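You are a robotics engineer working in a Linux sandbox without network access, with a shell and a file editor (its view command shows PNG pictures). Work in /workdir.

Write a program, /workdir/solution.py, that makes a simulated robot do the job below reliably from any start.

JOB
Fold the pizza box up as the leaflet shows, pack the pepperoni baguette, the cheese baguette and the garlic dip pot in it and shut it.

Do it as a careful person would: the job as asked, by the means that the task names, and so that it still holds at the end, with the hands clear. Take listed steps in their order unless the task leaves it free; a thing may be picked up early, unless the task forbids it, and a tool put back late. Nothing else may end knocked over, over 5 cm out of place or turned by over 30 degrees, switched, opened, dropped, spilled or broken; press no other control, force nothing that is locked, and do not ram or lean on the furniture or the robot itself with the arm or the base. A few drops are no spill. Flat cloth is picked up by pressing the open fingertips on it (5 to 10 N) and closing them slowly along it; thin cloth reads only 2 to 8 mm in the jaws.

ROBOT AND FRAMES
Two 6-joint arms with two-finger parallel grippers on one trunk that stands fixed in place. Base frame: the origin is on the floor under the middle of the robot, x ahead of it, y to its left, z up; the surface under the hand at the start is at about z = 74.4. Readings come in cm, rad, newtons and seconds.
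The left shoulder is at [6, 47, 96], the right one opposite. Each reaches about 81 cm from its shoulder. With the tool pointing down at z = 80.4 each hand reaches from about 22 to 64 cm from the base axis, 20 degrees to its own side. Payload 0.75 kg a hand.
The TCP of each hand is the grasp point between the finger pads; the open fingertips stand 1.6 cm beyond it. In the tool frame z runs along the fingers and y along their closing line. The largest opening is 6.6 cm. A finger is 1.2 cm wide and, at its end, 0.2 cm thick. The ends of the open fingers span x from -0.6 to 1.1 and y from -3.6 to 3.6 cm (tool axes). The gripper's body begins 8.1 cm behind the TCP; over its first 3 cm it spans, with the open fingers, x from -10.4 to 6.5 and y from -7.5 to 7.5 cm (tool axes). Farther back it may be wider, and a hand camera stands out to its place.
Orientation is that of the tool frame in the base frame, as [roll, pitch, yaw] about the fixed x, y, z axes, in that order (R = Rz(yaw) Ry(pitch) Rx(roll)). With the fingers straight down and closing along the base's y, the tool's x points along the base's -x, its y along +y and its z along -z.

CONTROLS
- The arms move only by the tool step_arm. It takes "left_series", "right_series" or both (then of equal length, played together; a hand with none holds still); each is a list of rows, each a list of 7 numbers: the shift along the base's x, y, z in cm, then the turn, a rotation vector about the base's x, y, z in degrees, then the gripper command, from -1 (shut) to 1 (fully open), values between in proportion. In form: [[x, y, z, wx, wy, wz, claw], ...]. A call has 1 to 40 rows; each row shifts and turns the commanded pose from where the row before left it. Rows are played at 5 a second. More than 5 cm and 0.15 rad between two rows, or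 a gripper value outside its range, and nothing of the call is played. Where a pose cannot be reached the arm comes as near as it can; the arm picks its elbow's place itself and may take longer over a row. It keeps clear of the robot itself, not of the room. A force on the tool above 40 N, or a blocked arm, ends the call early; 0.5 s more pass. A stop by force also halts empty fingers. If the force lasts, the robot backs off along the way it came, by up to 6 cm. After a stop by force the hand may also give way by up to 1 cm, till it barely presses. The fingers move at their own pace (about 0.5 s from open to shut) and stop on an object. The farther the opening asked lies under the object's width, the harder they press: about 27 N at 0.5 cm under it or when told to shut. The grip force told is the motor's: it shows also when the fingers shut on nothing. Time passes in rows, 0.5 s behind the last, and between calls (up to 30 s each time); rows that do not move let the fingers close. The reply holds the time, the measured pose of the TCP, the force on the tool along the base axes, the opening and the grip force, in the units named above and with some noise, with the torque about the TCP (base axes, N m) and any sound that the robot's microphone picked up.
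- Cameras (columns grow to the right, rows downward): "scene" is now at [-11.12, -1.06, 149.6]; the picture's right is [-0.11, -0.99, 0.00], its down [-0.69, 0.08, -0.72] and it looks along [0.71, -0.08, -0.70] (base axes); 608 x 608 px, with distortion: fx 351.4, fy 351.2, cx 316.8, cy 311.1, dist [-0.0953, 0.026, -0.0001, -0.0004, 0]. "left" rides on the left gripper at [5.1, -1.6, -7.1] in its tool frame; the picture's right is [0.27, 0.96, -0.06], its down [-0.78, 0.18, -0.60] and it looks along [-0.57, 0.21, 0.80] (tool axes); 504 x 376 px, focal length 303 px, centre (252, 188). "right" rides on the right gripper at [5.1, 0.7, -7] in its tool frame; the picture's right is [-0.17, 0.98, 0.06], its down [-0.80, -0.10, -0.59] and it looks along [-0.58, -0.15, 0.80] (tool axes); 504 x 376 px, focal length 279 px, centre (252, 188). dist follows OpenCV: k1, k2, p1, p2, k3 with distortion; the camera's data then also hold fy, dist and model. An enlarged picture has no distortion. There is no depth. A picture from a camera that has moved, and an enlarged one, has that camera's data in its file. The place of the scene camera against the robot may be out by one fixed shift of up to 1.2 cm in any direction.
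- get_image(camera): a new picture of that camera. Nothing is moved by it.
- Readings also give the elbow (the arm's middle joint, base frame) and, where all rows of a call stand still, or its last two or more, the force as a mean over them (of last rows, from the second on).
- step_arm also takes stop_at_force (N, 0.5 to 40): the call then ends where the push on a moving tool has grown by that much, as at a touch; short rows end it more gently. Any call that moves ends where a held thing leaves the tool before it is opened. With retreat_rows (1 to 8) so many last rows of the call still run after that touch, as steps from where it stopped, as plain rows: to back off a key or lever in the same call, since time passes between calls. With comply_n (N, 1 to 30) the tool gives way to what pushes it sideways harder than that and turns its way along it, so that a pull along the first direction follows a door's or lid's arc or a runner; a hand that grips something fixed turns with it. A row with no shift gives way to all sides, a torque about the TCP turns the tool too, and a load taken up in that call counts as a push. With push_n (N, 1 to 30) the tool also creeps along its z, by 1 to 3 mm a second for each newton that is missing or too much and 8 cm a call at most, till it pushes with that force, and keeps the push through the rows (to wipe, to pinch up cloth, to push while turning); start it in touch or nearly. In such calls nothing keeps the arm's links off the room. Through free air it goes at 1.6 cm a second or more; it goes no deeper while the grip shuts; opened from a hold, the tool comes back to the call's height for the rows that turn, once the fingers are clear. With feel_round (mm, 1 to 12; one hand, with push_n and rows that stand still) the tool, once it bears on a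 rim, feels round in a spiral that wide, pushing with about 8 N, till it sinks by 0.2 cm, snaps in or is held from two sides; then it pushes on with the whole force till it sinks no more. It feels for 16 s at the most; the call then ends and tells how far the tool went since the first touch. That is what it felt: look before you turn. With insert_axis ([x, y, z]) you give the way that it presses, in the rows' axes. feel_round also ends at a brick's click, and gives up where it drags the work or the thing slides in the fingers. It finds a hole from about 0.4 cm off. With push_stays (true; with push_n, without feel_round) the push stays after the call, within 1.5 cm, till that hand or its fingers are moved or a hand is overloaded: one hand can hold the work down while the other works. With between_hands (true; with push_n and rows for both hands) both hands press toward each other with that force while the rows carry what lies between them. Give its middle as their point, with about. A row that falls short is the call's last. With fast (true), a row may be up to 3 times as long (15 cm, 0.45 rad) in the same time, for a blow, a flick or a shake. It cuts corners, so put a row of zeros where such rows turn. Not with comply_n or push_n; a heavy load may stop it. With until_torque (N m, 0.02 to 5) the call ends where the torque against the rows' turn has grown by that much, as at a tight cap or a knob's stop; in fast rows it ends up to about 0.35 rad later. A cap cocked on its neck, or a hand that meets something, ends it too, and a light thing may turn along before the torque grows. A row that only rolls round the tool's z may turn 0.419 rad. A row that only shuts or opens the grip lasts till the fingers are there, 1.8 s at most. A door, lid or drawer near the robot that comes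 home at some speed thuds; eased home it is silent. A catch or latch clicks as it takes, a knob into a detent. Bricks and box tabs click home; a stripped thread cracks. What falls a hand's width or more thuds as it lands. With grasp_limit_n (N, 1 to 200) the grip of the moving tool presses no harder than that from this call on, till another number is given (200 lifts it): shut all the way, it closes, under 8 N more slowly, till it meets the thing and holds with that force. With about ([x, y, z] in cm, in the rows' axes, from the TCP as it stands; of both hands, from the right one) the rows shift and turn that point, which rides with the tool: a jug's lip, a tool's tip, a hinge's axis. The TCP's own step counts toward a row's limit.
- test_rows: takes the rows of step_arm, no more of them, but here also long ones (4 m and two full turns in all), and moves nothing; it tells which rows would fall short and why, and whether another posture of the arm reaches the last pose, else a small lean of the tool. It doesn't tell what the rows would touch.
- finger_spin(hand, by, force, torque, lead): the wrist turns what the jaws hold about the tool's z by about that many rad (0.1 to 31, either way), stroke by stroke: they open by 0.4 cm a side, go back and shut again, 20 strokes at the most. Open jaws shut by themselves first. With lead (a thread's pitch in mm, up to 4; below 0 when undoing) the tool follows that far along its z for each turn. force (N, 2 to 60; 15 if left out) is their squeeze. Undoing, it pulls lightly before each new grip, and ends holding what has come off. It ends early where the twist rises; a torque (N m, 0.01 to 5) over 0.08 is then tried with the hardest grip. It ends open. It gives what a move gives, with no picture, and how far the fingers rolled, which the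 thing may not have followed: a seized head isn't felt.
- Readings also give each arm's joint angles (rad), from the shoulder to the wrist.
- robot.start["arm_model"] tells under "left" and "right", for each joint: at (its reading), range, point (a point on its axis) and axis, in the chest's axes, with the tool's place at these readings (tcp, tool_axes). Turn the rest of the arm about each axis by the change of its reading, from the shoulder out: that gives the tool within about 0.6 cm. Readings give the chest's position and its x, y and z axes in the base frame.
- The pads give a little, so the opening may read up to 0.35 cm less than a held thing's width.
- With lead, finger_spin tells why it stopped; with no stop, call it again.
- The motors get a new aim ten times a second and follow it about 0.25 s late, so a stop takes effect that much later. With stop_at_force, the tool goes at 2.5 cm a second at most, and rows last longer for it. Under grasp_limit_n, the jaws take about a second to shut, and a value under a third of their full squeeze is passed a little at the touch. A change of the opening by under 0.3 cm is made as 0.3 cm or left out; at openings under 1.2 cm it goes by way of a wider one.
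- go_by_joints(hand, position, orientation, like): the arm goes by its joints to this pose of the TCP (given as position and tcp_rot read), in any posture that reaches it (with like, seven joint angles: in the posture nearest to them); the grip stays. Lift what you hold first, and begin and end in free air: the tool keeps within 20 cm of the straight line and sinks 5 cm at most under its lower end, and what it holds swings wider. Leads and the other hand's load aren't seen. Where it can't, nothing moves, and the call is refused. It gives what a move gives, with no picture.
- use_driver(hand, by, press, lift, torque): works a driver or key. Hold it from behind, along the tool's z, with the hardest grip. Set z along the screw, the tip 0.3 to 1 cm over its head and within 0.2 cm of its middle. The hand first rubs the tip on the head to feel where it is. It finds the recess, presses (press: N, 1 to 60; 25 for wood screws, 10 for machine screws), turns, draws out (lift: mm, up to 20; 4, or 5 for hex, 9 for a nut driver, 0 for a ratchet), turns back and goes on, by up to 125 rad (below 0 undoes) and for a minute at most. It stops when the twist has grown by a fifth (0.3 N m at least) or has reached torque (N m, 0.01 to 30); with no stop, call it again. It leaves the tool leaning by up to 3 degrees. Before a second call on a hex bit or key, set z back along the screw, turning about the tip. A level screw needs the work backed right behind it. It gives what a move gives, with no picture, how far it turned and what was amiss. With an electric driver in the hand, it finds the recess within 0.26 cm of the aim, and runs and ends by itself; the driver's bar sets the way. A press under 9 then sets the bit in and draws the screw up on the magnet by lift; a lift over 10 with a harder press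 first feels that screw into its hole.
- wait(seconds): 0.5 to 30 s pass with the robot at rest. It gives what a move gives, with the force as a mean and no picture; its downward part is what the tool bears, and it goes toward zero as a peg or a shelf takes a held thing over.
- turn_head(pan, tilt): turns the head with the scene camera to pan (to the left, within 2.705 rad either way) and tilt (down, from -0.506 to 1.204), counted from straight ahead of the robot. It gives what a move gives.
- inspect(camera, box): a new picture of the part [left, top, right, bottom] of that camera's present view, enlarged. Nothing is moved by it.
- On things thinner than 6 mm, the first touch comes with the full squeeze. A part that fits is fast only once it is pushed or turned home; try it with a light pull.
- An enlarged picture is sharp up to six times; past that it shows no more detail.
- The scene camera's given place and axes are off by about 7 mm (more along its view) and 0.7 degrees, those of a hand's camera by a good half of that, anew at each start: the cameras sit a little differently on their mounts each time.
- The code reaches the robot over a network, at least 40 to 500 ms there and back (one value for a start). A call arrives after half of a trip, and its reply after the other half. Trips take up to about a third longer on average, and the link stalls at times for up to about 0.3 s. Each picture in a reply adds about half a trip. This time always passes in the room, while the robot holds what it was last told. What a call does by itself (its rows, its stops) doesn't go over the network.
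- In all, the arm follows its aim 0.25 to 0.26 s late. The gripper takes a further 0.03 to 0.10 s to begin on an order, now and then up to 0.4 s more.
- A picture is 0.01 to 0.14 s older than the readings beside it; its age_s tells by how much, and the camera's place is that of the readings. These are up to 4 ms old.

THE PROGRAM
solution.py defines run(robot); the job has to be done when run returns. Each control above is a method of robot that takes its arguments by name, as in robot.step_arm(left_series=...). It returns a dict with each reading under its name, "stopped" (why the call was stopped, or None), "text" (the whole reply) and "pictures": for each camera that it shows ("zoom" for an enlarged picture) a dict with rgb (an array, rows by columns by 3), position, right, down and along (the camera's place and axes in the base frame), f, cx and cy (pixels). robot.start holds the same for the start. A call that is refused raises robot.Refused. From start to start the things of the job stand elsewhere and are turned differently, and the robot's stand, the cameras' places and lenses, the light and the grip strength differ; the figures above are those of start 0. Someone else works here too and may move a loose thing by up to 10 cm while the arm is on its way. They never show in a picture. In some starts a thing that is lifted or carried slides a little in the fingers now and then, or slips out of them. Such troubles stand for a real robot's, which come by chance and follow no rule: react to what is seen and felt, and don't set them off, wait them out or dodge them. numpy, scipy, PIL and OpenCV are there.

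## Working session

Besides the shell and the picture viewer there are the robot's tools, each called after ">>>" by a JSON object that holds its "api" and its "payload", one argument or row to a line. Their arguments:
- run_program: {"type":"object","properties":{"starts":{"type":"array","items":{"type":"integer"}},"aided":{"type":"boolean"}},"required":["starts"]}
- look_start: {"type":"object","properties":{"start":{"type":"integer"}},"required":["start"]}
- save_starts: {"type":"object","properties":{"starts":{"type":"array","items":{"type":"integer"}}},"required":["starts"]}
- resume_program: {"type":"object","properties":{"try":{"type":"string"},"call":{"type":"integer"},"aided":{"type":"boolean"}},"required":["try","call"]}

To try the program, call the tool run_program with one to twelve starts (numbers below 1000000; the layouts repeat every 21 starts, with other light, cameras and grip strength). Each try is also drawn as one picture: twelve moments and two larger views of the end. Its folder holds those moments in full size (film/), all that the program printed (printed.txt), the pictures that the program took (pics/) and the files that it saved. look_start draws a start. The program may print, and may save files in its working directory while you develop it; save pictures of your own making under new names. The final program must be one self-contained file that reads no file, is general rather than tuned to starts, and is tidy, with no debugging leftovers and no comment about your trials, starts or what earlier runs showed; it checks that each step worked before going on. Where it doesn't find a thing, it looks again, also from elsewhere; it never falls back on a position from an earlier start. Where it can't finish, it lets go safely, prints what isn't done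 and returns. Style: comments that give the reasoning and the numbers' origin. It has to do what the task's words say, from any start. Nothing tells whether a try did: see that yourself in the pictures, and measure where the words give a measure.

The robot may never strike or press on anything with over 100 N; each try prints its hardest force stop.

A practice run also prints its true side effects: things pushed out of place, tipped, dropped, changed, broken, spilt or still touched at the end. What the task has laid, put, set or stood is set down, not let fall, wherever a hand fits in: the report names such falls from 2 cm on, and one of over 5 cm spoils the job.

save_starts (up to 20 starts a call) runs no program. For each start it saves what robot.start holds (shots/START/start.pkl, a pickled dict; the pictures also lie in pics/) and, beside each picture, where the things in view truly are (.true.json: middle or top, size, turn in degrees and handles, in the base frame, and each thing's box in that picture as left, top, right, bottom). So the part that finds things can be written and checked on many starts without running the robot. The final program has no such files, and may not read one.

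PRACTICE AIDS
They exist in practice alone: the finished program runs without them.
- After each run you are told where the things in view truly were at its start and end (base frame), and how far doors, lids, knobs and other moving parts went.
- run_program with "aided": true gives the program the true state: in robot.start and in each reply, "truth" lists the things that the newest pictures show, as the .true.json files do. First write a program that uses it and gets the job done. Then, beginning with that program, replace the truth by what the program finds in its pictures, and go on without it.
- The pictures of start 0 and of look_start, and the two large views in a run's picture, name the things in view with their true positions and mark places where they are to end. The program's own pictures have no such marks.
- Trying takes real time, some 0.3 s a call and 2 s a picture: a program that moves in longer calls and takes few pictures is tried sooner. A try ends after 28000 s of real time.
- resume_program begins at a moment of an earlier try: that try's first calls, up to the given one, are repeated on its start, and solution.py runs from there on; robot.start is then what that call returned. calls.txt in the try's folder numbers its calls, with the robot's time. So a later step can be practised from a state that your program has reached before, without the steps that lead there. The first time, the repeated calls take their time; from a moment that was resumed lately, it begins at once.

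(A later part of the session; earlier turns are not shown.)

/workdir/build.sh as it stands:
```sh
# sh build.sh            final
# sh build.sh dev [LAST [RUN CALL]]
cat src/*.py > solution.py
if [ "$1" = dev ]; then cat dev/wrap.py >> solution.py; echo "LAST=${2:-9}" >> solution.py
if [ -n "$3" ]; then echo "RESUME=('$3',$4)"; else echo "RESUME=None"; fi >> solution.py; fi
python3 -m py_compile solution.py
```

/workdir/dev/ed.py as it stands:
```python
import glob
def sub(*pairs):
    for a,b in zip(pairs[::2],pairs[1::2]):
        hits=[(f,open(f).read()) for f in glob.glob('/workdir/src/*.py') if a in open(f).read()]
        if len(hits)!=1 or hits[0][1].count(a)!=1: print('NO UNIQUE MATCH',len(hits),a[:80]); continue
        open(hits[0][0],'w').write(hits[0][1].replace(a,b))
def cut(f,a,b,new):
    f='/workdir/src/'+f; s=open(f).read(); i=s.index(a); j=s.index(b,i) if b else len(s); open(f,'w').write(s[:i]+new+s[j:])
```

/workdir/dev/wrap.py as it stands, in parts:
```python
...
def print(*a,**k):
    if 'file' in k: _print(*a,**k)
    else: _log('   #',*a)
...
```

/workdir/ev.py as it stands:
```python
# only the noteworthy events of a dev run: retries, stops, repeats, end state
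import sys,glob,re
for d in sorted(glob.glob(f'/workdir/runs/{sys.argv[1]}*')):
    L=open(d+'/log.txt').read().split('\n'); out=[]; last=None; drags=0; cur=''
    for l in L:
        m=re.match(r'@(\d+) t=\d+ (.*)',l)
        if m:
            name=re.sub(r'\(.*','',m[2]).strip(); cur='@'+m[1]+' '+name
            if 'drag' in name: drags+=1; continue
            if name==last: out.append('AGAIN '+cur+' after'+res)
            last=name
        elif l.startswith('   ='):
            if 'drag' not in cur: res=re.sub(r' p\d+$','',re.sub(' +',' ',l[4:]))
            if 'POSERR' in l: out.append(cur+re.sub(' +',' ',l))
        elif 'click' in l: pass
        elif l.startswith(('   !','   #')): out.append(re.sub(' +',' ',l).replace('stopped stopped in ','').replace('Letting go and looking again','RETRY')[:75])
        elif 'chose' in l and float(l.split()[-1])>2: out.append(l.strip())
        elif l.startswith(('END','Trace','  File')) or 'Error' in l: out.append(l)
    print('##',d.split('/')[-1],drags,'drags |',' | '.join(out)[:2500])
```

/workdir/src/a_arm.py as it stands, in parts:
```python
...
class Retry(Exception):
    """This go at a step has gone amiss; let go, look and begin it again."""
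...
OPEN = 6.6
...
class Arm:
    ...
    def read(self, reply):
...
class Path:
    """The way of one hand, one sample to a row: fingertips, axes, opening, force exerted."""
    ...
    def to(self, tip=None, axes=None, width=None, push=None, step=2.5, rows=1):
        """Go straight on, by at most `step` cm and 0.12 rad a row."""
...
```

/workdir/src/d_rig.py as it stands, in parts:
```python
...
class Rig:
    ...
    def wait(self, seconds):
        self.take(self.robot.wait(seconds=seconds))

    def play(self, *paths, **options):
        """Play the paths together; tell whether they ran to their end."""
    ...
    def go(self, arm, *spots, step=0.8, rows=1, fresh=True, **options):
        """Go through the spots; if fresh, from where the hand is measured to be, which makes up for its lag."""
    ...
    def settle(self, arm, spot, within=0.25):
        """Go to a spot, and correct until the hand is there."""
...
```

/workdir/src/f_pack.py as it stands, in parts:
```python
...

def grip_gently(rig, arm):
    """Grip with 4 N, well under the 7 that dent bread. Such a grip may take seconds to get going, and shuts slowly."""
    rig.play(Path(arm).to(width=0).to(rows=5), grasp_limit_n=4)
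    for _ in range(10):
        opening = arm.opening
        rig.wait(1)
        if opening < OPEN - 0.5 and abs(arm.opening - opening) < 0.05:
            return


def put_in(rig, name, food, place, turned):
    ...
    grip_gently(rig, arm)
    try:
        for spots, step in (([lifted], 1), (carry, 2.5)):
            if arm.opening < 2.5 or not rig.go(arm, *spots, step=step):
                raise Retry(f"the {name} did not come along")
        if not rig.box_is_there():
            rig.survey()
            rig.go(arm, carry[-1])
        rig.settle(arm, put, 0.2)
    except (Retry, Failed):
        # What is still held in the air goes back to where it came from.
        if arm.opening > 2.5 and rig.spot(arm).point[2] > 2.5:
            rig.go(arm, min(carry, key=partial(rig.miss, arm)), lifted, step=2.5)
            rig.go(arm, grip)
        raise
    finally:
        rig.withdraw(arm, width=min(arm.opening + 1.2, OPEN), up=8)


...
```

>>> {"api": "run_program", "payload": {
  "starts": [144,145,146,105,108,112],
  "aided": true
}}

```text
start 144: the program ran to its end; ended at 1827 s after 758 calls; force stops 1, the hardest at 40 N; side effects: none; picture: runs/070_start144/film.png
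truly, at the start (base frame, cm): pizza box middle [37.5, -13.2, 75.1], turned -6.0 degrees; pepperoni baguette middle [43.5, -45.2, 76.2], turned 6.0 degrees; pizza box inside top [37.5, -13.1, 75.2], turned -6.0 degrees; cheese baguette middle [48.0, -53.7, 76.2], turned 16.0 degrees; garlic dip pot middle [54.4, 24.2, 76.2], turned 171.0 degrees; pizza box inner wall middle [35.5, -31.6, 75.1], turned to 0.0 degrees (shut 90.0, open 0.0); pizza box wall top middle [35.8, -29.0, 75.1], turned to 0.0 degrees (shut 90.0, open 0.0); pizza box front wall middle [36.1, -26.2, 75.1], turned to -0.0 degrees (shut 90.0, open 0.0); pizza box left back ear middle [26.4, 1.0, 75.1], turned to 0.0 degrees (shut 90.0, open 0.0); pizza box left front ear middle [23.6, -25.1, 75.1], turned to -0.0 degrees (shut 90.0, open 0.0); pizza box left side middle [25.0, -11.9, 75.1], turned to 0.0 degrees (shut 90.0, open 0.0); pizza box back wall middle [38.9, -0.2, 75.1], turned to -0.0 degrees (shut 90.0, open 0.0); pizza box right front ear middle [48.6, -27.7, 75.1], turned to -0.0 degrees (shut 90.0, open 0.0); pizza box left lid wing middle [28.7, 13.8, 75.1], turned to 0.0 degrees (shut 90.0, open 0.0); baking tray middle [46.0, -50.6, 75.4], turned -161.0 degrees; pizza box lid middle [40.2, 12.3, 75.1], turned to 0.0 degrees (shut 90.0, open 0.0)
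truly, at the end (base frame, cm): pizza box middle [43.2, -11.0, 75.1], turned 8.0 degrees; garlic dip pot middle [42.3, -4.2, 76.5], turned 171.0 degrees; baking tray middle [46.0, -50.7, 75.4], turned -161.0 degrees; pizza box wall top middle [44.7, -21.2, 79.9], turned to 82.5 degrees (shut 90.0, open 0.0)
truly, parts that move: pizza box inner wall turns from 90 (shut) to 0 (open) degrees: 0 at the start, 0 to 108.3 on the way, 96.6 at the end; pizza box wall top turns from 90 (shut) to 0 (open) degrees: 0 at the start, 0 to 102.2 on the way, 82.5 at the end; pizza box front wall turns from 90 (shut) to 0 (open) degrees: -0 at the start, -2.1 to 90.8 on the way, 89.5 at the end; pizza box left back ear turns from 90 (shut) to 0 (open) degrees: 0 at the start, -11.4 to 172 on the way, 89.4 at the end; pizza box left front ear turns from 90 (shut) to 0 (open) degrees: -0 at the start, -11.4 to 172 on the way, 89.6 at the end; pizza box left side turns from 90 (shut) to 0 (open) degrees: 0 at the start, 0 to 140 on the way, 90.3 at the end; pizza box back wall turns from 90 (shut) to 0 (open) degrees: -0 at the start, -1.1 to 90.6 on the way, 87.5 at the end; pizza box right front ear turns from 90 (shut) to 0 (open) degrees: -0 at the start, -15.4 to 172 on the way, 89.6 at the end

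start 145: the program ran to its end; ended at 1741 s after 755 calls; force stops 1, the hardest at 40 N; side effects: none; picture: runs/070_start145/film.png
truly, at the start (base frame, cm): pizza box middle [45.2, 3.4, 74.8], turned 3.0 degrees; pepperoni baguette middle [59.9, -44.6, 75.9], turned 176.0 degrees; pizza box inside top [45.2, 3.5, 74.9], turned 3.0 degrees; cheese baguette middle [62.7, -37.8, 75.9], turned 3.0 degrees; garlic dip pot middle [27.0, 43.1, 75.8], turned 91.0 degrees; pizza box back wall middle [44.6, 16.4, 74.8], turned to -0.0 degrees (shut 90.0, open 0.0); pizza box left back ear middle [32.1, 15.8, 74.8], turned to 0.0 degrees (shut 90.0, open 0.0); pizza box left side middle [32.6, 2.8, 74.8], turned to 0.0 degrees (shut 90.0, open 0.0); pizza box lid middle [44.0, 29.0, 74.8], turned to 0.0 degrees (shut 90.0, open 0.0); pizza box left lid wing middle [32.4, 28.8, 74.8], turned to 0.0 degrees (shut 90.0, open 0.0); pizza box right back ear middle [57.1, 16.9, 74.8], turned to 0.0 degrees (shut 90.0, open 0.0); pizza box right side middle [57.7, 3.9, 74.8], turned to 0.0 degrees (shut 90.0, open 0.0); pizza box right lid wing middle [55.6, 29.8, 74.8], turned to 0.0 degrees (shut 90.0, open 0.0); pizza box front wall middle [45.8, -9.7, 74.8], turned to -0.0 degrees (shut 90.0, open 0.0); pizza box left front ear middle [33.3, -10.4, 74.8], turned to -0.0 degrees (shut 90.0, open 0.0); pizza box lid flap middle [43.5, 41.1, 74.8], turned to 0.0 degrees (shut 90.0, open 0.0)
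truly, at the end (base frame, cm): pizza box middle [42.4, -9.9, 74.8], turned -1.0 degrees; garlic dip pot middle [42.2, -4.1, 76.1], turned 89.0 degrees; baking tray middle [60.4, -41.1, 75.1], turned -25.0 degrees
truly, parts that move: pizza box back wall turns from 90 (shut) to 0 (open) degrees: -0 at the start, -0 to 90.7 on the way, 88.6 at the end; pizza box left back ear turns from 90 (shut) to 0 (open) degrees: 0 at the start, -2.8 to 172 on the way, 93.7 at the end; pizza box left side turns from 90 (shut) to 0 (open) degrees: 0 at the start, 0 to 134.6 on the way, 90.4 at the end; pizza box lid turns from 90 (shut) to 0 (open) degrees: 0 at the start, -2.4 to 92.7 on the way, 92.7 at the end; pizza box left lid wing turns from 90 (shut) to 0 (open) degrees: 0 at the start, 0 to 161.5 on the way, 94.3 at the end; pizza box right back ear turns from 90 (shut) to 0 (open) degrees: 0 at the start, -23.9 to 172 on the way, 94.3 at the end; pizza box right side turns from 90 (shut) to 0 (open) degrees: 0 at the start, -7.4 to 144.6 on the way, 91.5 at the end; pizza box right lid wing turns from 90 (shut) to 0 (open) degrees: 0 at the start, 0 to 172 on the way, 101.1 at the end

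start 146: the program ran to its end; ended at 1897 s after 729 calls; force stops 0; side effects: none; picture: runs/070_start146/film.png
truly, at the start (base frame, cm): pizza box middle [43.8, -14.1, 73.6], turned 0.0 degrees; pepperoni baguette middle [26.7, -51.3, 74.7], turned -25.0 degrees; pizza box inside top [43.8, -13.9, 73.7], turned 0.0 degrees; cheese baguette middle [27.3, -59.4, 74.7], turned -25.0 degrees; garlic dip pot middle [51.1, 33.7, 74.6], turned -63.0 degrees; pizza box left back ear middle [31.3, -1.0, 73.6], turned to 0.0 degrees (shut 90.0, open 0.0); pizza box left side middle [31.2, -14.0, 73.6], turned to 0.0 degrees (shut 90.0, open 0.0); pizza box left front ear middle [31.1, -27.2, 73.6], turned to -0.0 degrees (shut 90.0, open 0.0); pizza box back wall middle [43.8, -1.0, 73.6], turned to -0.0 degrees (shut 90.0, open 0.0); baking tray middle [26.7, -54.8, 73.9], turned -8.0 degrees; pizza box left lid wing middle [32.3, 12.0, 73.6], turned to 0.0 degrees (shut 90.0, open 0.0); pizza box inner wall middle [43.7, -32.6, 73.6], turned to 0.0 degrees (shut 90.0, open 0.0); pizza box wall top middle [43.7, -29.9, 73.6], turned to 0.0 degrees (shut 90.0, open 0.0); pizza box front wall middle [43.7, -27.1, 73.6], turned to -0.0 degrees (shut 90.0, open 0.0); pizza box lid middle [43.9, 11.6, 73.6], turned to 0.0 degrees (shut 90.0, open 0.0); pizza box right back ear middle [56.4, -1.1, 73.6], turned to 0.0 degrees (shut 90.0, open 0.0)
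truly, at the end (base frame, cm): pizza box middle [41.7, -10.2, 73.6], turned 0.0 degrees; garlic dip pot middle [41.8, -4.3, 74.9], turned -64.0 degrees; baking tray middle [26.7, -54.8, 73.9], turned -8.0 degrees
truly, parts that move: pizza box left back ear turns from 90 (shut) to 0 (open) degrees: 0 at the start, -11.1 to 172 on the way, 90 at the end; pizza box left side turns from 90 (shut) to 0 (open) degrees: 0 at the start, 0 to 139.8 on the way, 90.2 at the end; pizza box left front ear turns from 90 (shut) to 0 (open) degrees: -0 at the start, -11.1 to 172 on the way, 89.6 at the end; pizza box back wall turns from 90 (shut) to 0 (open) degrees: -0 at the start, -3.9 to 90.8 on the way, 87.5 at the end; pizza box left lid wing turns from 90 (shut) to 0 (open) degrees: 0 at the start, 0 to 154.3 on the way, 90.2 at the end; pizza box inner wall turns from 90 (shut) to 0 (open) degrees: 0 at the start, 0 to 109.7 on the way, 94.1 at the end; pizza box wall top turns from 90 (shut) to 0 (open) degrees: 0 at the start, 0 to 102.7 on the way, 85 at the end; pizza box front wall turns from 90 (shut) to 0 (open) degrees: -0 at the start, -1.6 to 91 on the way, 89.4 at the end

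start 105: the program ran to its end; ended at 2046 s after 817 calls; force stops 2, the hardest at 40 N; side effects: none; picture: runs/070_start105/film.png
truly, at the start (base frame, cm): pizza box middle [41.9, -10.1, 74.5], turned -8.0 degrees; pepperoni baguette middle [44.8, -55.5, 75.6], turned -104.0 degrees; pizza box inside top [41.9, -10.0, 74.7], turned -8.0 degrees; cheese baguette middle [33.3, -50.2, 75.6], turned -112.0 degrees; garlic dip pot middle [41.2, 39.2, 75.5], turned -126.0 degrees; pizza box left back ear middle [31.2, 4.5, 74.5], turned to 0.0 degrees (shut 90.0, open 0.0); pizza box back wall middle [43.6, 2.8, 74.5], turned to -0.0 degrees (shut 90.0, open 0.0); pizza box left side middle [29.4, -8.4, 74.5], turned to 0.0 degrees (shut 90.0, open 0.0); pizza box left lid wing middle [33.9, 17.1, 74.5], turned to 0.0 degrees (shut 90.0, open 0.0); pizza box lid middle [45.3, 15.2, 74.5], turned to 0.0 degrees (shut 90.0, open 0.0); pizza box inner wall middle [39.3, -28.5, 74.5], turned to 0.0 degrees (shut 90.0, open 0.0); pizza box wall top middle [39.7, -25.8, 74.5], turned to 0.0 degrees (shut 90.0, open 0.0); pizza box right back ear middle [56.0, 1.1, 74.5], turned to 0.0 degrees (shut 90.0, open 0.0); pizza box front wall middle [40.1, -23.1, 74.5], turned to -0.0 degrees (shut 90.0, open 0.0); pizza box right side middle [54.3, -11.8, 74.5], turned to 0.0 degrees (shut 90.0, open 0.0); pizza box right lid wing middle [56.9, 14.0, 74.5], turned to 0.0 degrees (shut 90.0, open 0.0)
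truly, at the end (base frame, cm): pizza box middle [41.3, -11.5, 74.5], turned 8.0 degrees; garlic dip pot middle [40.6, -5.6, 75.8], turned -126.0 degrees; baking tray middle [40.7, -52.6, 74.9], turned 72.0 degrees; pizza box wall top middle [42.7, -21.7, 79.4], turned to 82.5 degrees (shut 90.0, open 0.0); pizza box front wall middle [42.7, -22.1, 77.0], turned to 89.5 degrees (shut 90.0, open 0.0)
truly, parts that move: pizza box left back ear turns from 90 (shut) to 0 (open) degrees: 0 at the start, -7.3 to 172 on the way, 92.6 at the end; pizza box back wall turns from 90 (shut) to 0 (open) degrees: -0 at the start, -1.3 to 90.7 on the way, 87.8 at the end; pizza box left side turns from 90 (shut) to 0 (open) degrees: 0 at the start, 0 to 138 on the way, 90.4 at the end; pizza box left lid wing turns from 90 (shut) to 0 (open) degrees: 0 at the start, 0 to 165.6 on the way, 98.4 at the end; pizza box lid turns from 90 (shut) to 0 (open) degrees: 0 at the start, -2.3 to 94 on the way, 94 at the end; pizza box inner wall turns from 90 (shut) to 0 (open) degrees: 0 at the start, 0 to 110.6 on the way, 96.5 at the end; pizza box wall top turns from 90 (shut) to 0 (open) degrees: 0 at the start, 0 to 102.2 on the way, 82.5 at the end; pizza box right back ear turns from 90 (shut) to 0 (open) degrees: 0 at the start, -13.1 to 172 on the way, 93.7 at the end

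start 108: the program ran to its end; ended at 1865 s after 810 calls; force stops 1, the hardest at 40 N; side effects: none; picture: runs/070_start108/film.png
truly, at the start (base frame, cm): pizza box middle [35.0, -20.2, 74.5], turned 5.0 degrees; pepperoni baguette middle [37.1, -57.1, 75.7], turned -161.0 degrees; pizza box inside top [35.0, -20.1, 74.7], turned 5.0 degrees; cheese baguette middle [36.1, -48.8, 75.7], turned 3.0 degrees; garlic dip pot middle [36.5, 31.4, 75.7], turned -71.0 degrees; pizza box lid middle [32.9, 5.3, 74.5], turned to 0.0 degrees (shut 90.0, open 0.0); pizza box back wall middle [33.9, -7.2, 74.5], turned to -0.0 degrees (shut 90.0, open 0.0); pizza box left lid wing middle [21.3, 4.7, 74.5], turned to 0.0 degrees (shut 90.0, open 0.0); pizza box left back ear middle [21.4, -8.3, 74.5], turned to 0.0 degrees (shut 90.0, open 0.0); pizza box right lid wing middle [44.4, 6.6, 74.5], turned to 0.0 degrees (shut 90.0, open 0.0); pizza box lid flap middle [31.9, 17.4, 74.5], turned to 0.0 degrees (shut 90.0, open 0.0); pizza box right back ear middle [46.4, -6.2, 74.5], turned to 0.0 degrees (shut 90.0, open 0.0); pizza box left side middle [22.5, -21.3, 74.5], turned to 0.0 degrees (shut 90.0, open 0.0); pizza box inner wall middle [36.5, -38.7, 74.5], turned to 0.0 degrees (shut 90.0, open 0.0); pizza box wall top middle [36.3, -36.0, 74.5], turned to 0.0 degrees (shut 90.0, open 0.0); pizza box right side middle [47.5, -19.2, 74.5], turned to 0.0 degrees (shut 90.0, open 0.0)
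truly, at the end (base frame, cm): pizza box middle [44.0, -9.8, 74.5], turned -1.0 degrees; garlic dip pot middle [44.1, -3.7, 76.0], turned -57.0 degrees; baking tray middle [39.0, -53.1, 74.9], turned 3.0 degrees
truly, parts that move: pizza box lid turns from 90 (shut) to 0 (open) degrees: 0 at the start, -2.3 to 93.8 on the way, 93.8 at the end; pizza box back wall turns from 90 (shut) to 0 (open) degrees: -0 at the start, -0.9 to 90.6 on the way, 87.5 at the end; pizza box left lid wing turns from 90 (shut) to 0 (open) degrees: 0 at the start, 0 to 160.4 on the way, 94.9 at the end; pizza box left back ear turns from 90 (shut) to 0 (open) degrees: 0 at the start, -11.1 to 172 on the way, 89.4 at the end; pizza box right lid wing turns from 90 (shut) to 0 (open) degrees: 0 at the start, 0 to 172 on the way, 100.5 at the end; pizza box lid flap turns from 90 (shut) to 0 (open) degrees: 0 at the start, 0 to 128.6 on the way, 86 at the end; pizza box right back ear turns from 90 (shut) to 0 (open) degrees: 0 at the start, -23.6 to 172 on the way, 89.5 at the end; pizza box left side turns from 90 (shut) to 0 (open) degrees: 0 at the start, 0 to 139.8 on the way, 89.8 at the end

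start 112: the program ran to its end; ended at 1793 s after 768 calls; force stops 0; side effects: none; picture: runs/070_start112/film.png
truly, at the start (base frame, cm): pizza box middle [44.0, -5.6, 74.3], turned 34.0 degrees; pepperoni baguette middle [52.1, -36.6, 75.4], turned -149.0 degrees; pizza box inside top [43.9, -5.4, 74.5], turned 34.0 degrees; cheese baguette middle [52.5, -46.8, 75.4], turned 11.0 degrees; garlic dip pot middle [32.9, 46.6, 75.4], turned 112.0 degrees; pizza box left front ear middle [41.0, -23.6, 74.3], turned to 0.0 degrees (shut 90.0, open 0.0); pizza box back wall middle [36.7, 5.3, 74.3], turned to -0.0 degrees (shut 90.0, open 0.0); pizza box lid middle [29.7, 15.7, 74.3], turned to -0.0 degrees (shut 90.0, open 0.0); pizza box left back ear middle [26.4, -1.7, 74.3], turned to 0.0 degrees (shut 90.0, open 0.0); pizza box wall top middle [52.8, -18.7, 74.3], turned to -0.0 degrees (shut 90.0, open 0.0); pizza box front wall middle [51.3, -16.4, 74.3], turned to -0.0 degrees (shut 90.0, open 0.0); pizza box right back ear middle [47.2, 12.2, 74.3], turned to 0.0 degrees (shut 90.0, open 0.0); pizza box inner wall middle [54.3, -20.9, 74.3], turned to 0.0 degrees (shut 90.0, open 0.0); pizza box left lid wing middle [19.9, 9.5, 74.3], turned to 0.0 degrees (shut 90.0, open 0.0); pizza box left side middle [33.6, -12.6, 74.3], turned to 0.0 degrees (shut 90.0, open 0.0); pizza box right lid wing middle [39.2, 22.5, 74.3], turned to 0.0 degrees (shut 90.0, open 0.0)
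truly, at the end (base frame, cm): pizza box middle [41.7, -9.2, 74.3], turned -1.0 degrees; garlic dip pot middle [42.0, -3.1, 75.7], turned 113.0 degrees; baking tray middle [52.0, -39.7, 74.6], turned -173.0 degrees
truly, parts that move: pizza box left front ear turns from 90 (shut) to 0 (open) degrees: 0 at the start, -6.7 to 172 on the way, 89.6 at the end; pizza box back wall turns from 90 (shut) to 0 (open) degrees: -0 at the start, -1.6 to 90.7 on the way, 88.4 at the end; pizza box lid turns from 90 (shut) to 0 (open) degrees: -0 at the start, -2.4 to 92.8 on the way, 92.8 at the end; pizza box left back ear turns from 90 (shut) to 0 (open) degrees: 0 at the start, -6.7 to 172 on the way, 93.2 at the end; pizza box wall top turns from 90 (shut) to 0 (open) degrees: -0 at the start, -0 to 101.6 on the way, 84.1 at the end; pizza box front wall turns from 90 (shut) to 0 (open) degrees: -0 at the start, -2.3 to 90.9 on the way, 89.4 at the end; pizza box right back ear turns from 90 (shut) to 0 (open) degrees: 0 at the start, -3.9 to 172 on the way, 91.5 at the end; pizza box inner wall turns from 90 (shut) to 0 (open) degrees: 0 at the start, 0 to 109.3 on the way, 95 at the end
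```

```bash
cd /workdir; python3 ev.py 070
```

```text
## 070_start105 7 drags |  ! 181 tip_up row 13 (left hand): the held thing left the tool; the command | AGAIN @208 crease_far_side after [36.7 -6.6] 0 sL=82(66) sR=0(0) |  ! 429 roll_front_over row 4 (right hand): the force on the tool passed its |  ! 434 roll_front_over row 4 (right hand): the force on the tool passed its | AGAIN @547 fold_wing -1 after [ 42.6 -14.4] 1 bw=-0(0) wL=88(87) |  # RETRY: the cheese baguette did not come along. | AGAIN @716 put_in cheese baguette after [ 40.5 -11. ] 9 |  # The box is folded, packed and shut. | END 817 t=2045 sL=90 sR=91 feL=90 feR=90 beL=93 beR=94 fw=90 top=82 in=96 bw=88 lid=94 wL=98 wR=98 flap=86
## 070_start108 8 drags |  ! 458 roll_front_over row 4 (right hand): the held thing left the tool; th |  ! 460 roll_front_over row 4 (right hand): the held thing left the tool; th | AGAIN @576 fold_wing -1 after [ 41.8 -17.9] -3 bw=-0(0) wL=86(88) |  ! 675 put_in row 7 (right hand): the held thing left the tool; the command |  ! 677 put_in row 9 (right hand): the force on the tool passed its limit at |  # RETRY: the pepperoni baguette did not come along. | AGAIN @684 put_in pepperoni baguette after [43.8 -8.9] -0 |  # The box is folded, packed and shut. | END 810 t=1865 sL=90 sR=91 feL=90 feR=90 beL=89 beR=90 fw=89 top=86 in=94 bw=88 lid=94 wL=95 wR=100 flap=86
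## 070_start112 5 drags |  # The box is folded, packed and shut. | END 768 t=1792 sL=90 sR=91 feL=90 feR=90 beL=93 beR=92 fw=89 top=84 in=95 bw=88 lid=93 wL=91 wR=94 flap=87
## 070_start144 7 drags |  ! 453 roll_front_over row 4 (right hand): the force on the tool passed its |  # The box is folded, packed and shut. | END 758 t=1826 sL=90 sR=91 feL=90 feR=90 beL=89 beR=90 fw=90 top=82 in=97 bw=88 lid=94 wL=93 wR=96 flap=86
## 070_start145 3 drags |  ! 426 roll_front_over row 3 (right hand): the force on the tool passed its |  # RETRY: the garlic dip pot is no longer where it was seen. | AGAIN @679 put_in garlic dip pot after [42.1 -8.9] -0 |  # The box is folded, packed and shut. | END 755 t=1741 sL=90 sR=92 feL=90 feR=90 beL=94 beR=94 fw=89 top=84 in=95 bw=89 lid=93 wL=94 wR=101 flap=87
## 070_start146 6 drags |  # The box is folded, packed and shut. | END 729 t=1897 sL=90 sR=91 feL=90 feR=90 beL=90 beR=90 fw=89 top=85 in=94 bw=88 lid=94 wL=90 wR=95 flap=86
```

View /workdir/runs/070_start145/film.png

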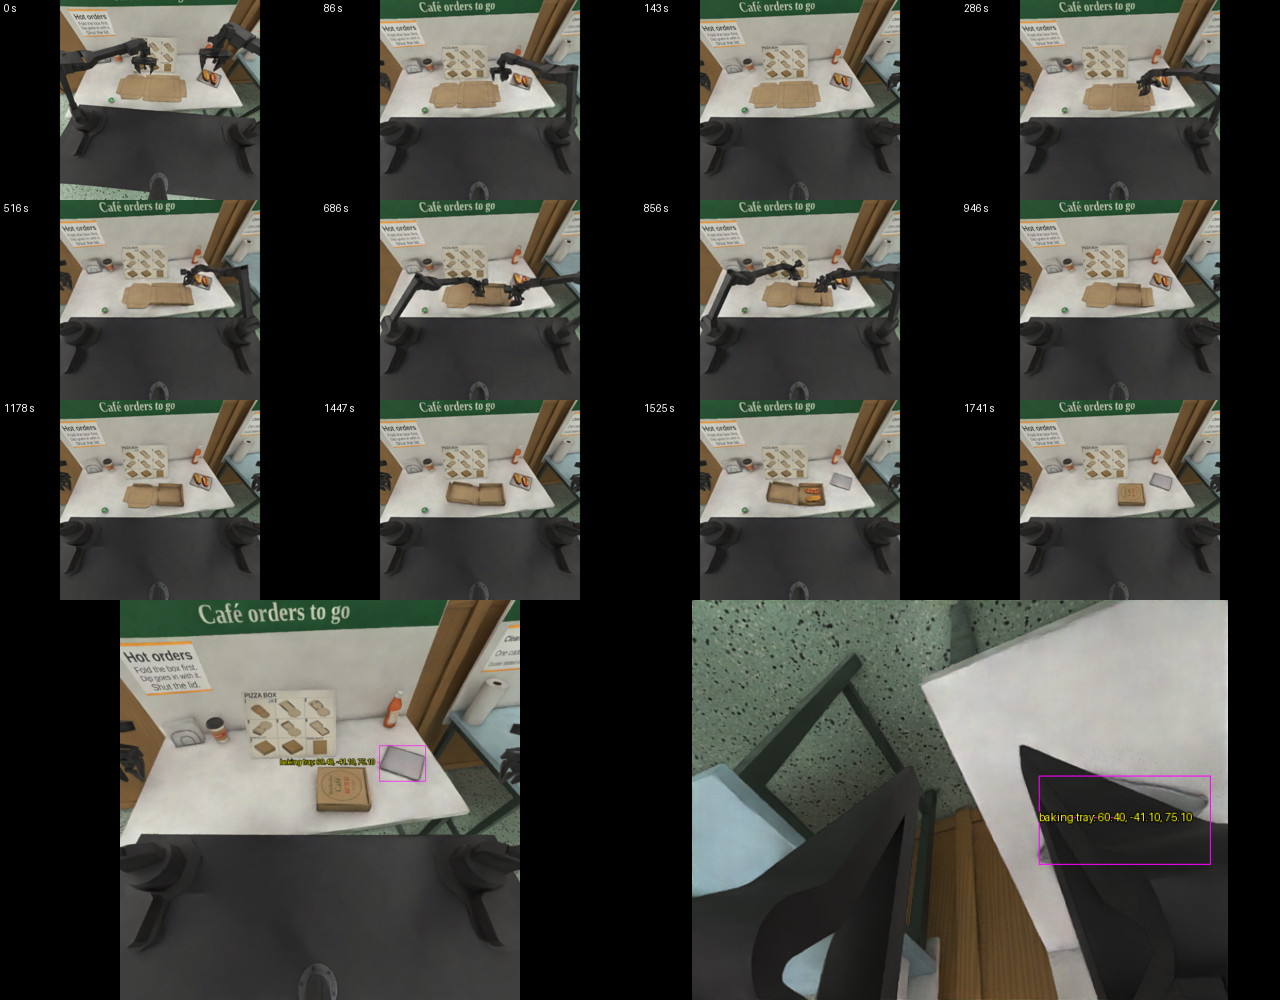

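```bash
cd /workdir && f(){ sed 's/  */ /g; s/\[ /[/g; s/ \]/]/g; s/\. / /g; s/\.\]/]/g; s/\b0\././g' | cut -c1-150; }; grep -m1 -A22 "put_in pepperoni" runs/070_start108/v.txt | f; echo; grep -m1 -A12 "put_in cheese" runs/070_start105/v.txt | f; echo;  grep -m1 -A6 "put_in garlic" runs/070_start145/v.txt | f; sed -n '668,680p' runs/070_start108/calls.txt | cut -c1-150;  sed -n '700,714p' runs/070_start105/calls.txt | cut -c1-150
```

```text
@664 t=1562 put_in pepperoni baguette (array([-6.4, -47.5]), -72, 5.5) -8.0
 chose put_in r [10, 0, 0, 0] -1 strain .0
 669 put_in r [-6 -47.4 4.4] e [0 -0 -0] F [2 -1 5] w6.6 x=440 y=-97 yaw=0
 671 put_in r [-6 -47.4 3.2] e [0 .1 -.1] F [3 0 4] w6.6
 672 put_in r [-6 -47.4 .8] e [-0 -0 .1] F [3 0 5] w6.6
 ! 675 put_in stopped stopped in row 7 (right hand): the held thing left the tool; the commanded pose is no
 675 put_in r [-6 -47.4 7.5] e [.1 -.2 .1] F [4 -2 1] w3.1
 676 put_in r [-6 -47.4 7.5] e [.2 -0 .1] F [-7 3 1] w0.0
 ! 677 put_in stopped stopped in row 9 (right hand): the force on the tool passed its limit at 40 N (the re
 677 put_in r [-6 -47.4 .8] e [.5 -.2 1.5] F [2 -1 3] w0.0
 # Letting go and looking again: the pepperoni baguette did not come along.
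 = [43.8 -8.9] -0 p723
@684 t=1592 put_in pepperoni baguette (array([-4.9, -47]), -75, 5.0) -8.0
 chose put_in r [10, 0, 0, 0] -1 strain .0
 689 put_in r [-4.7 -46.9 4.4] e [0 0 .2] F [3 -2 5] w6.6
 691 put_in r [-4.7 -46.9 3.2] e [-0 0 -.2] F [3 0 3] w6.6
 692 put_in r [-4.7 -46.9 3.2] e [0 -.1 0] F [5 -2 -8] w6.6
 693 put_in r [-4.7 -46.9 .8] e [-0 .1 0] F [2 -1 5] w6.6
 696 put_in r [-4.7 -46.9 7.5] e [.1 -.1 0] F [0 0 -9] w4.7
 697 put_in r [4.3 -1.6 7.5] e [.1 -.5 -.7] F [-15 -11 0] w4.7
 699 put_in r [4.3 -1.6 .8] e [.1 -0 .2] F [-1 -1 4] w4.7
 700 put_in r [4.3 -1.6 .8] e [-0 -0 0] F [-5 -6 3] w4.7
 = [43.8 -8.9] -0 p746

@698 t=1744 put_in cheese baguette (array([-13.7, -37.2]), -29, 5.4) 8.0
 chose put_in r [0, 0, 0, 0] -1 strain .0
 703 put_in r [-13.7 -37.1 4.4] e [-.1 .1 0] F [1 0 5] w6.6
 705 put_in r [-13.7 -37.1 3.2] e [-0 -.1 -0] F [1 0 4] w6.6
 706 put_in r [-13.7 -37.1 .8] e [-.1 0 -0] F [-1 0 5] w6.6
 709 put_in r [-13.7 -37.1 7.5] e [.2 -.2 .2] F [0 0 -7] w2.4
 # Letting go and looking again: the cheese baguette did not come along.
 = [40.5 -11] 9 p756
@716 t=1778 put_in cheese baguette (array([-13.6, -37.2]), -26, 5.4) 8.0
 chose put_in r [0, 0, 0, 0] -1 strain .0
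 721 put_in r [-13.5 -37.1 4.4] e [-.1 0 -.1] F [1 0 4] w6.6
 723 put_in r [-13.5 -37.1 3.2] e [-0 -0 .1] F [2 0 4] w6.6
 724 put_in r [-13.5 -37.1 .8] e [-0 -0 -0] F [0 0 5] w6.6

@664 t=1525 put_in garlic dip pot (array([-15.7, 52.9]), -43, 4.8) 0
 chose put_in l [30, -45, 0, 0] -1 strain .0
 669 put_in l [-16 52.7 4.2] e [-.1 -.1 -.2] F [4 0 4] w6.6
 # Letting go and looking again: the garlic dip pot is no longer where it was seen.
 = [42.1 -8.9] -0 p723
@679 t=1543 put_in garlic dip pot (array([-10.5, 51.9]), -42, 4.8) 0
 chose put_in l [30, 0, 0, 0] -1 strain .0
668 1569.2 s inspect
669 1570.5 s step_arm
670 1570.6 s get_image
671 1571.9 s step_arm
672 1573.4 s step_arm
673 1576.4 s step_arm
674 1578.0 s wait
675 1580.9 s step_arm
676 1583.1 s step_arm
677 1585.8 s step_arm
678 1587.6 s step_arm
679 1589.4 s step_arm
680 1592.1 s step_arm
700 1751.8 s get_image
701 1754.0 s step_arm
702 1754.3 s inspect
703 1755.9 s step_arm
704 1756.2 s get_image
705 1757.7 s step_arm
706 1759.4 s step_arm
707 1766.3 s step_arm
708 1768.1 s wait
709 1770.4 s step_arm
710 1772.5 s step_arm
711 1774.5 s step_arm
712 1777.7 s step_arm
713 1778.0 s inspect
714 1778.5 s inspect
```

```bash
cd /workdir; cat > solution.py <<'E'
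import numpy as np, cv2
def run(robot):
    s=robot.start; print(s['right_position'],s['right_grip_width'],s['right_gripper_force'])
    r=robot.get_image(camera='right'); print([(t['name'],t['centre'],t.get('size'),t.get('tilt')) for t in r['truth'] if 'baguette' in t['name']])
    cv2.imwrite('grip.png',np.asarray(r['pictures']['right']['rgb'])[...,::-1])
E
```

```text
(no output)
```

>>> {"api": "resume_program", "payload": {
  "try": "070_start108",
  "call": 674,
  "aided": true
}}

```text
start 108: the program ran to its end; ended at 1578 s after 1 calls; force stops 0; side effects: pizza pepperoni is still touched; picture: runs/071_start108/film.png
truly, at the start (base frame, cm): pizza box middle [35.0, -20.2, 74.5], turned 5.0 degrees; pepperoni baguette middle [37.1, -57.1, 75.7], turned -161.0 degrees; pizza box inside top [35.0, -20.1, 74.7], turned 5.0 degrees; cheese baguette middle [36.1, -48.8, 75.7], turned 3.0 degrees; garlic dip pot middle [36.5, 31.4, 75.7], turned -71.0 degrees; pizza box lid middle [32.9, 5.3, 74.5], turned to 0.0 degrees (shut 90.0, open 0.0); pizza box back wall middle [33.9, -7.2, 74.5], turned to -0.0 degrees (shut 90.0, open 0.0); pizza box left lid wing middle [21.3, 4.7, 74.5], turned to 0.0 degrees (shut 90.0, open 0.0); pizza box left back ear middle [21.4, -8.3, 74.5], turned to 0.0 degrees (shut 90.0, open 0.0); pizza box right lid wing middle [44.4, 6.6, 74.5], turned to 0.0 degrees (shut 90.0, open 0.0); pizza box lid flap middle [31.9, 17.4, 74.5], turned to 0.0 degrees (shut 90.0, open 0.0); pizza box right back ear middle [46.4, -6.2, 74.5], turned to 0.0 degrees (shut 90.0, open 0.0); pizza box left side middle [22.5, -21.3, 74.5], turned to 0.0 degrees (shut 90.0, open 0.0); pizza box inner wall middle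 [36.5, -38.7, 74.5], turned to 0.0 degrees (shut 90.0, open 0.0); pizza box wall top middle [36.3, -36.0, 74.5], turned to 0.0 degrees (shut 90.0, open 0.0); pizza box right side middle [47.5, -19.2, 74.5], turned to 0.0 degrees (shut 90.0, open 0.0)
truly, at the end (base frame, cm): pizza box middle [44.0, -9.7, 74.5], turned 0.0 degrees; pepperoni baguette middle [37.1, -57.1, 75.7], turned -162.0 degrees; pizza box inside top [44.0, -9.5, 74.7], turned 0.0 degrees; cheese baguette middle [36.1, -48.8, 75.7], turned 3.0 degrees; garlic dip pot middle [36.5, 31.4, 75.7], turned -71.0 degrees; baking tray middle [39.0, -53.1, 74.9], turned 3.0 degrees; pizza box wall top middle [43.9, -20.0, 79.4], turned to 85.5 degrees (shut 90.0, open 0.0); pizza box inner wall middle [43.9, -19.6, 77.0], turned to 93.6 degrees (shut 90.0, open 0.0); pizza box lid flap middle [44.3, 25.8, 81.4], turned to 74.3 degrees (shut 90.0, open 0.0); burger sauce bottle middle [76.4, -69.3, 84.7], turned -117.0 degrees; burger sauce bottle flip lid middle [76.3, -69.2, 95.5], turned to -0.0 degrees (shut 0.0, open 150.0)
truly, parts that move: pizza box lid turns from 90 (shut) to 0 (open) degrees: 0 at the start, -2.3 to 12.4 on the way, -2.1 at the end; pizza box back wall turns from 90 (shut) to 0 (open) degrees: -0 at the start, -0.9 to 43.7 on the way, 12.8 at the end; pizza box left lid wing turns from 90 (shut) to 0 (open) degrees: 0 at the start, 0 to 160.4 on the way, 95.2 at the end; pizza box left back ear turns from 90 (shut) to 0 (open) degrees: 0 at the start, -11.1 to 172 on the way, 92 at the end; pizza box right lid wing turns from 90 (shut) to 0 (open) degrees: 0 at the start, 0 to 172 on the way, 100.9 at the end; pizza box lid flap turns from 90 (shut) to 0 (open) degrees: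 0 at the start, 0 to 128.6 on the way, 74.3 at the end; pizza box right back ear turns from 90 (shut) to 0 (open) degrees: 0 at the start, -23.6 to 172 on the way, 92.5 at the end; pizza box left side turns from 90 (shut) to 0 (open) degrees: 0 at the start, 0 to 139.8 on the way, 91.3 at the end
[37.67, -56.08, 76.58] 4.65 4.4
[('pepperoni baguette', [37.1, -57.1, 75.7], [12.6, 4.8, 1.8], 0), ('cheese baguette', [36.1, -48.8, 75.7], [12.6, 4.8, 1.8], 0)]
```

View /workdir/runs/071_start108/grip.png

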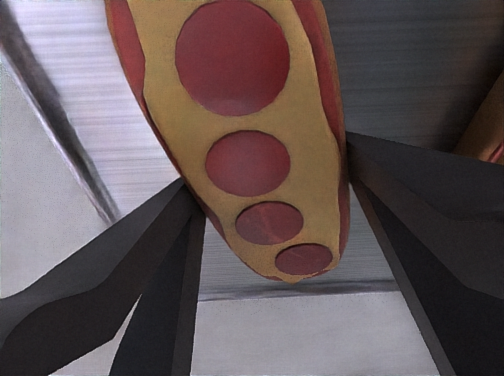

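```bash
cd /workdir && sh build.sh dev; grep -n "^Food\|^def find_food" src/c_vision.py; sed -n '/^Food = /,$p' src/c_vision.py; grep -h "put_in [rl] " runs/0{63,66,69,70}*/v.txt | awk '{print $NF}' | grep '^w' | sort | uniq -c | tr '\n' ' '
```

```text
283:Food = namedtuple("Food", "centre yaw width colour")
298:def find_food(pictures, box, name):
Food = namedtuple("Food", "centre yaw width colour")


def patches(plan, mask, convex):
    """The separate things in a mask, each as its core and its whole patch."""
    # Filling the outline takes in toppings and print; wearing it down by 1 cm parts neighbours that touch.
    filled = np.zeros(mask.shape, np.uint8)
    closed = cv2.morphologyEx(mask.astype(np.uint8), cv2.MORPH_CLOSE, plan.disc(0.2))
    for outline in cv2.findContours(closed, cv2.RETR_EXTERNAL, cv2.CHAIN_APPROX_NONE)[0]:
        cv2.fillPoly(filled, [cv2.convexHull(outline) if convex else outline], 1)
    count, numbers = cv2.connectedComponents(cv2.erode(filled, plan.disc(1)))
    for number in range(1, count):
        yield numbers == number, cv2.dilate((numbers == number).astype(np.uint8), plan.disc(1))


def find_food(pictures, box, name):
    """All that has the colour and size of a baguette, or of the pot's green lid, within the arms' reach."""
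    plan = Plan(box.origin[2] + (2.3 if name == POT else 1.6), (15, -75), (85, 65), 0.15)
    red, green, blue = np.max([plan.view(picture) for picture in pictures], 0).transpose(2, 0, 1)
    light = (red + green + blue) / 3 + 0.05
    if name == POT:
        # The lid is glossy: under a highlight only a trace of its green is left.
        colour = tint = (green - np.maximum(red, blue)) / light
        limits, lengths = [0.04], (3, 7.5)
    else:
        # This is 0.3 for cheese and 0.8 for pepperoni.
        colour = np.clip((red - green) / np.maximum(red - blue, 0.1), 0, 1)
        # Bread is only about 0.15 warmer than the card round it, so the limit between them has to be sought.
        tint = 2 * red - green - blue
        limits, lengths = np.arange(0.2, 1.1, 0.05), (8, 17)
    candidates = []
    for limit in limits:
        for core, patch in patches(plan, tint > limit, convex=name == POT):
            points = box.local(plan.points[patch > 0])[:, :2]
            axes = np.linalg.eigh(np.cov(points.T))[1]
            width, length = np.ptp(points @ axes, axis=0)
            # Toppings and print set food apart from a bottle of one colour.
            low, high = np.percentile(colour[core], (15, 80))
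            if 3 < width < 7 and lengths[0] < length < lengths[1] and high > 1.15 * low:
                rim, around = patch > cv2.erode(patch, plan.disc(0.45)), cv2.dilate(patch, plan.disc(0.45)) > patch
                contrast = np.percentile(tint[rim], 25) - np.percentile(tint[around], 75)
                yaw = np.degrees(np.arctan2(axes[1, 1], axes[0, 1])) % 180 - 90
                candidates.append((contrast, Food(points.mean(0), yaw, width, high)))
    found = []
    for contrast, food in sorted(candidates, key=lambda candidate: -candidate[0]):
        if (name == POT or contrast > 0.04) and all(np.linalg.norm(food.centre - other.centre) > 3.5 for other in found):
            found.append(food)
    return found
      2 w0.0       1 w2.4       1 w3.1       8 w4.1      14 w4.2      10 w4.3      25 w4.4      12 w4.5      17 w4.6       8 w4.7      43 w4.8      24 w4.9      27 w5.0      29 w5.1       1 w5.2       3 w6.3       5 w6.4      55 w6.5     161 w6.6 
```

```bash
cd /workdir && cat > /tmp/e.py <<'E'
exec(open('/workdir/dev/ed.py').read())
sub('''def grip_gently(rig, arm):
    """Grip with 4 N, well under the 7 that dent bread. Such a grip may take seconds to get going, and shuts slowly."""
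    rig.play(Path(arm).to(width=0).to(rows=5), grasp_limit_n=4)
    for _ in range(10):
        opening = arm.opening
        rig.wait(1)
        if opening < OPEN - 0.5 and abs(arm.opening - opening) < 0.05:
            return
''','''def holds_food(rig, arm):
    """Tell whether the jaws come to rest on something. A gentle grip may take seconds to get going, and shuts slowly."""
    for _ in range(10):
        opening = arm.opening
        rig.wait(1)
        if opening < OPEN - 0.5 and abs(arm.opening - opening) < 0.05:
            return opening > 2.5
    return False
''')
sub('''    grip_gently(rig, arm)
    try:
        for spots, step in (([lifted], 1), (carry, 2.5)):
            if arm.opening < 2.5 or not rig.go(arm, *spots, step=step):
                raise Retry(f"the {name} did not come along")
''','''    # 4 N is well under the 7 that dent bread.
    rig.play(Path(arm).to(width=0).to(rows=5), grasp_limit_n=4)
    try:
        for spots, step in (([lifted], 1), (carry, 2.5)):
            if not (holds_food(rig, arm) and rig.go(arm, *spots, step=step)):
                raise Retry(f"the {name} did not come along")
''')
sub('''        rig.settle(arm, put, 0.2)
''','''        # Had the thing slipped out, the fingers would shut and come down on top of it.
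        for spot in (put._replace(point=put.point + 2 * Z), put):
            if not holds_food(rig, arm):
                raise Retry(f"the {name} has slipped out")
            rig.settle(arm, spot, 0.2)
''')
sub('''        if arm.opening > 2.5 and rig.spot(arm).point[2] > 2.5:
            rig.go(arm, min(carry, key=partial(rig.miss, arm)), lifted, step=2.5)
            rig.go(arm, grip)
''','''        if rig.spot(arm).point[2] > 2.5:
            for spot in (min(carry, key=partial(rig.miss, arm)), lifted, grip):
                if holds_food(rig, arm):
                    rig.go(arm, spot, step=1.5)
''')
E
python3 /tmp/e.py && sh build.sh dev
```

```text
(no output)
```

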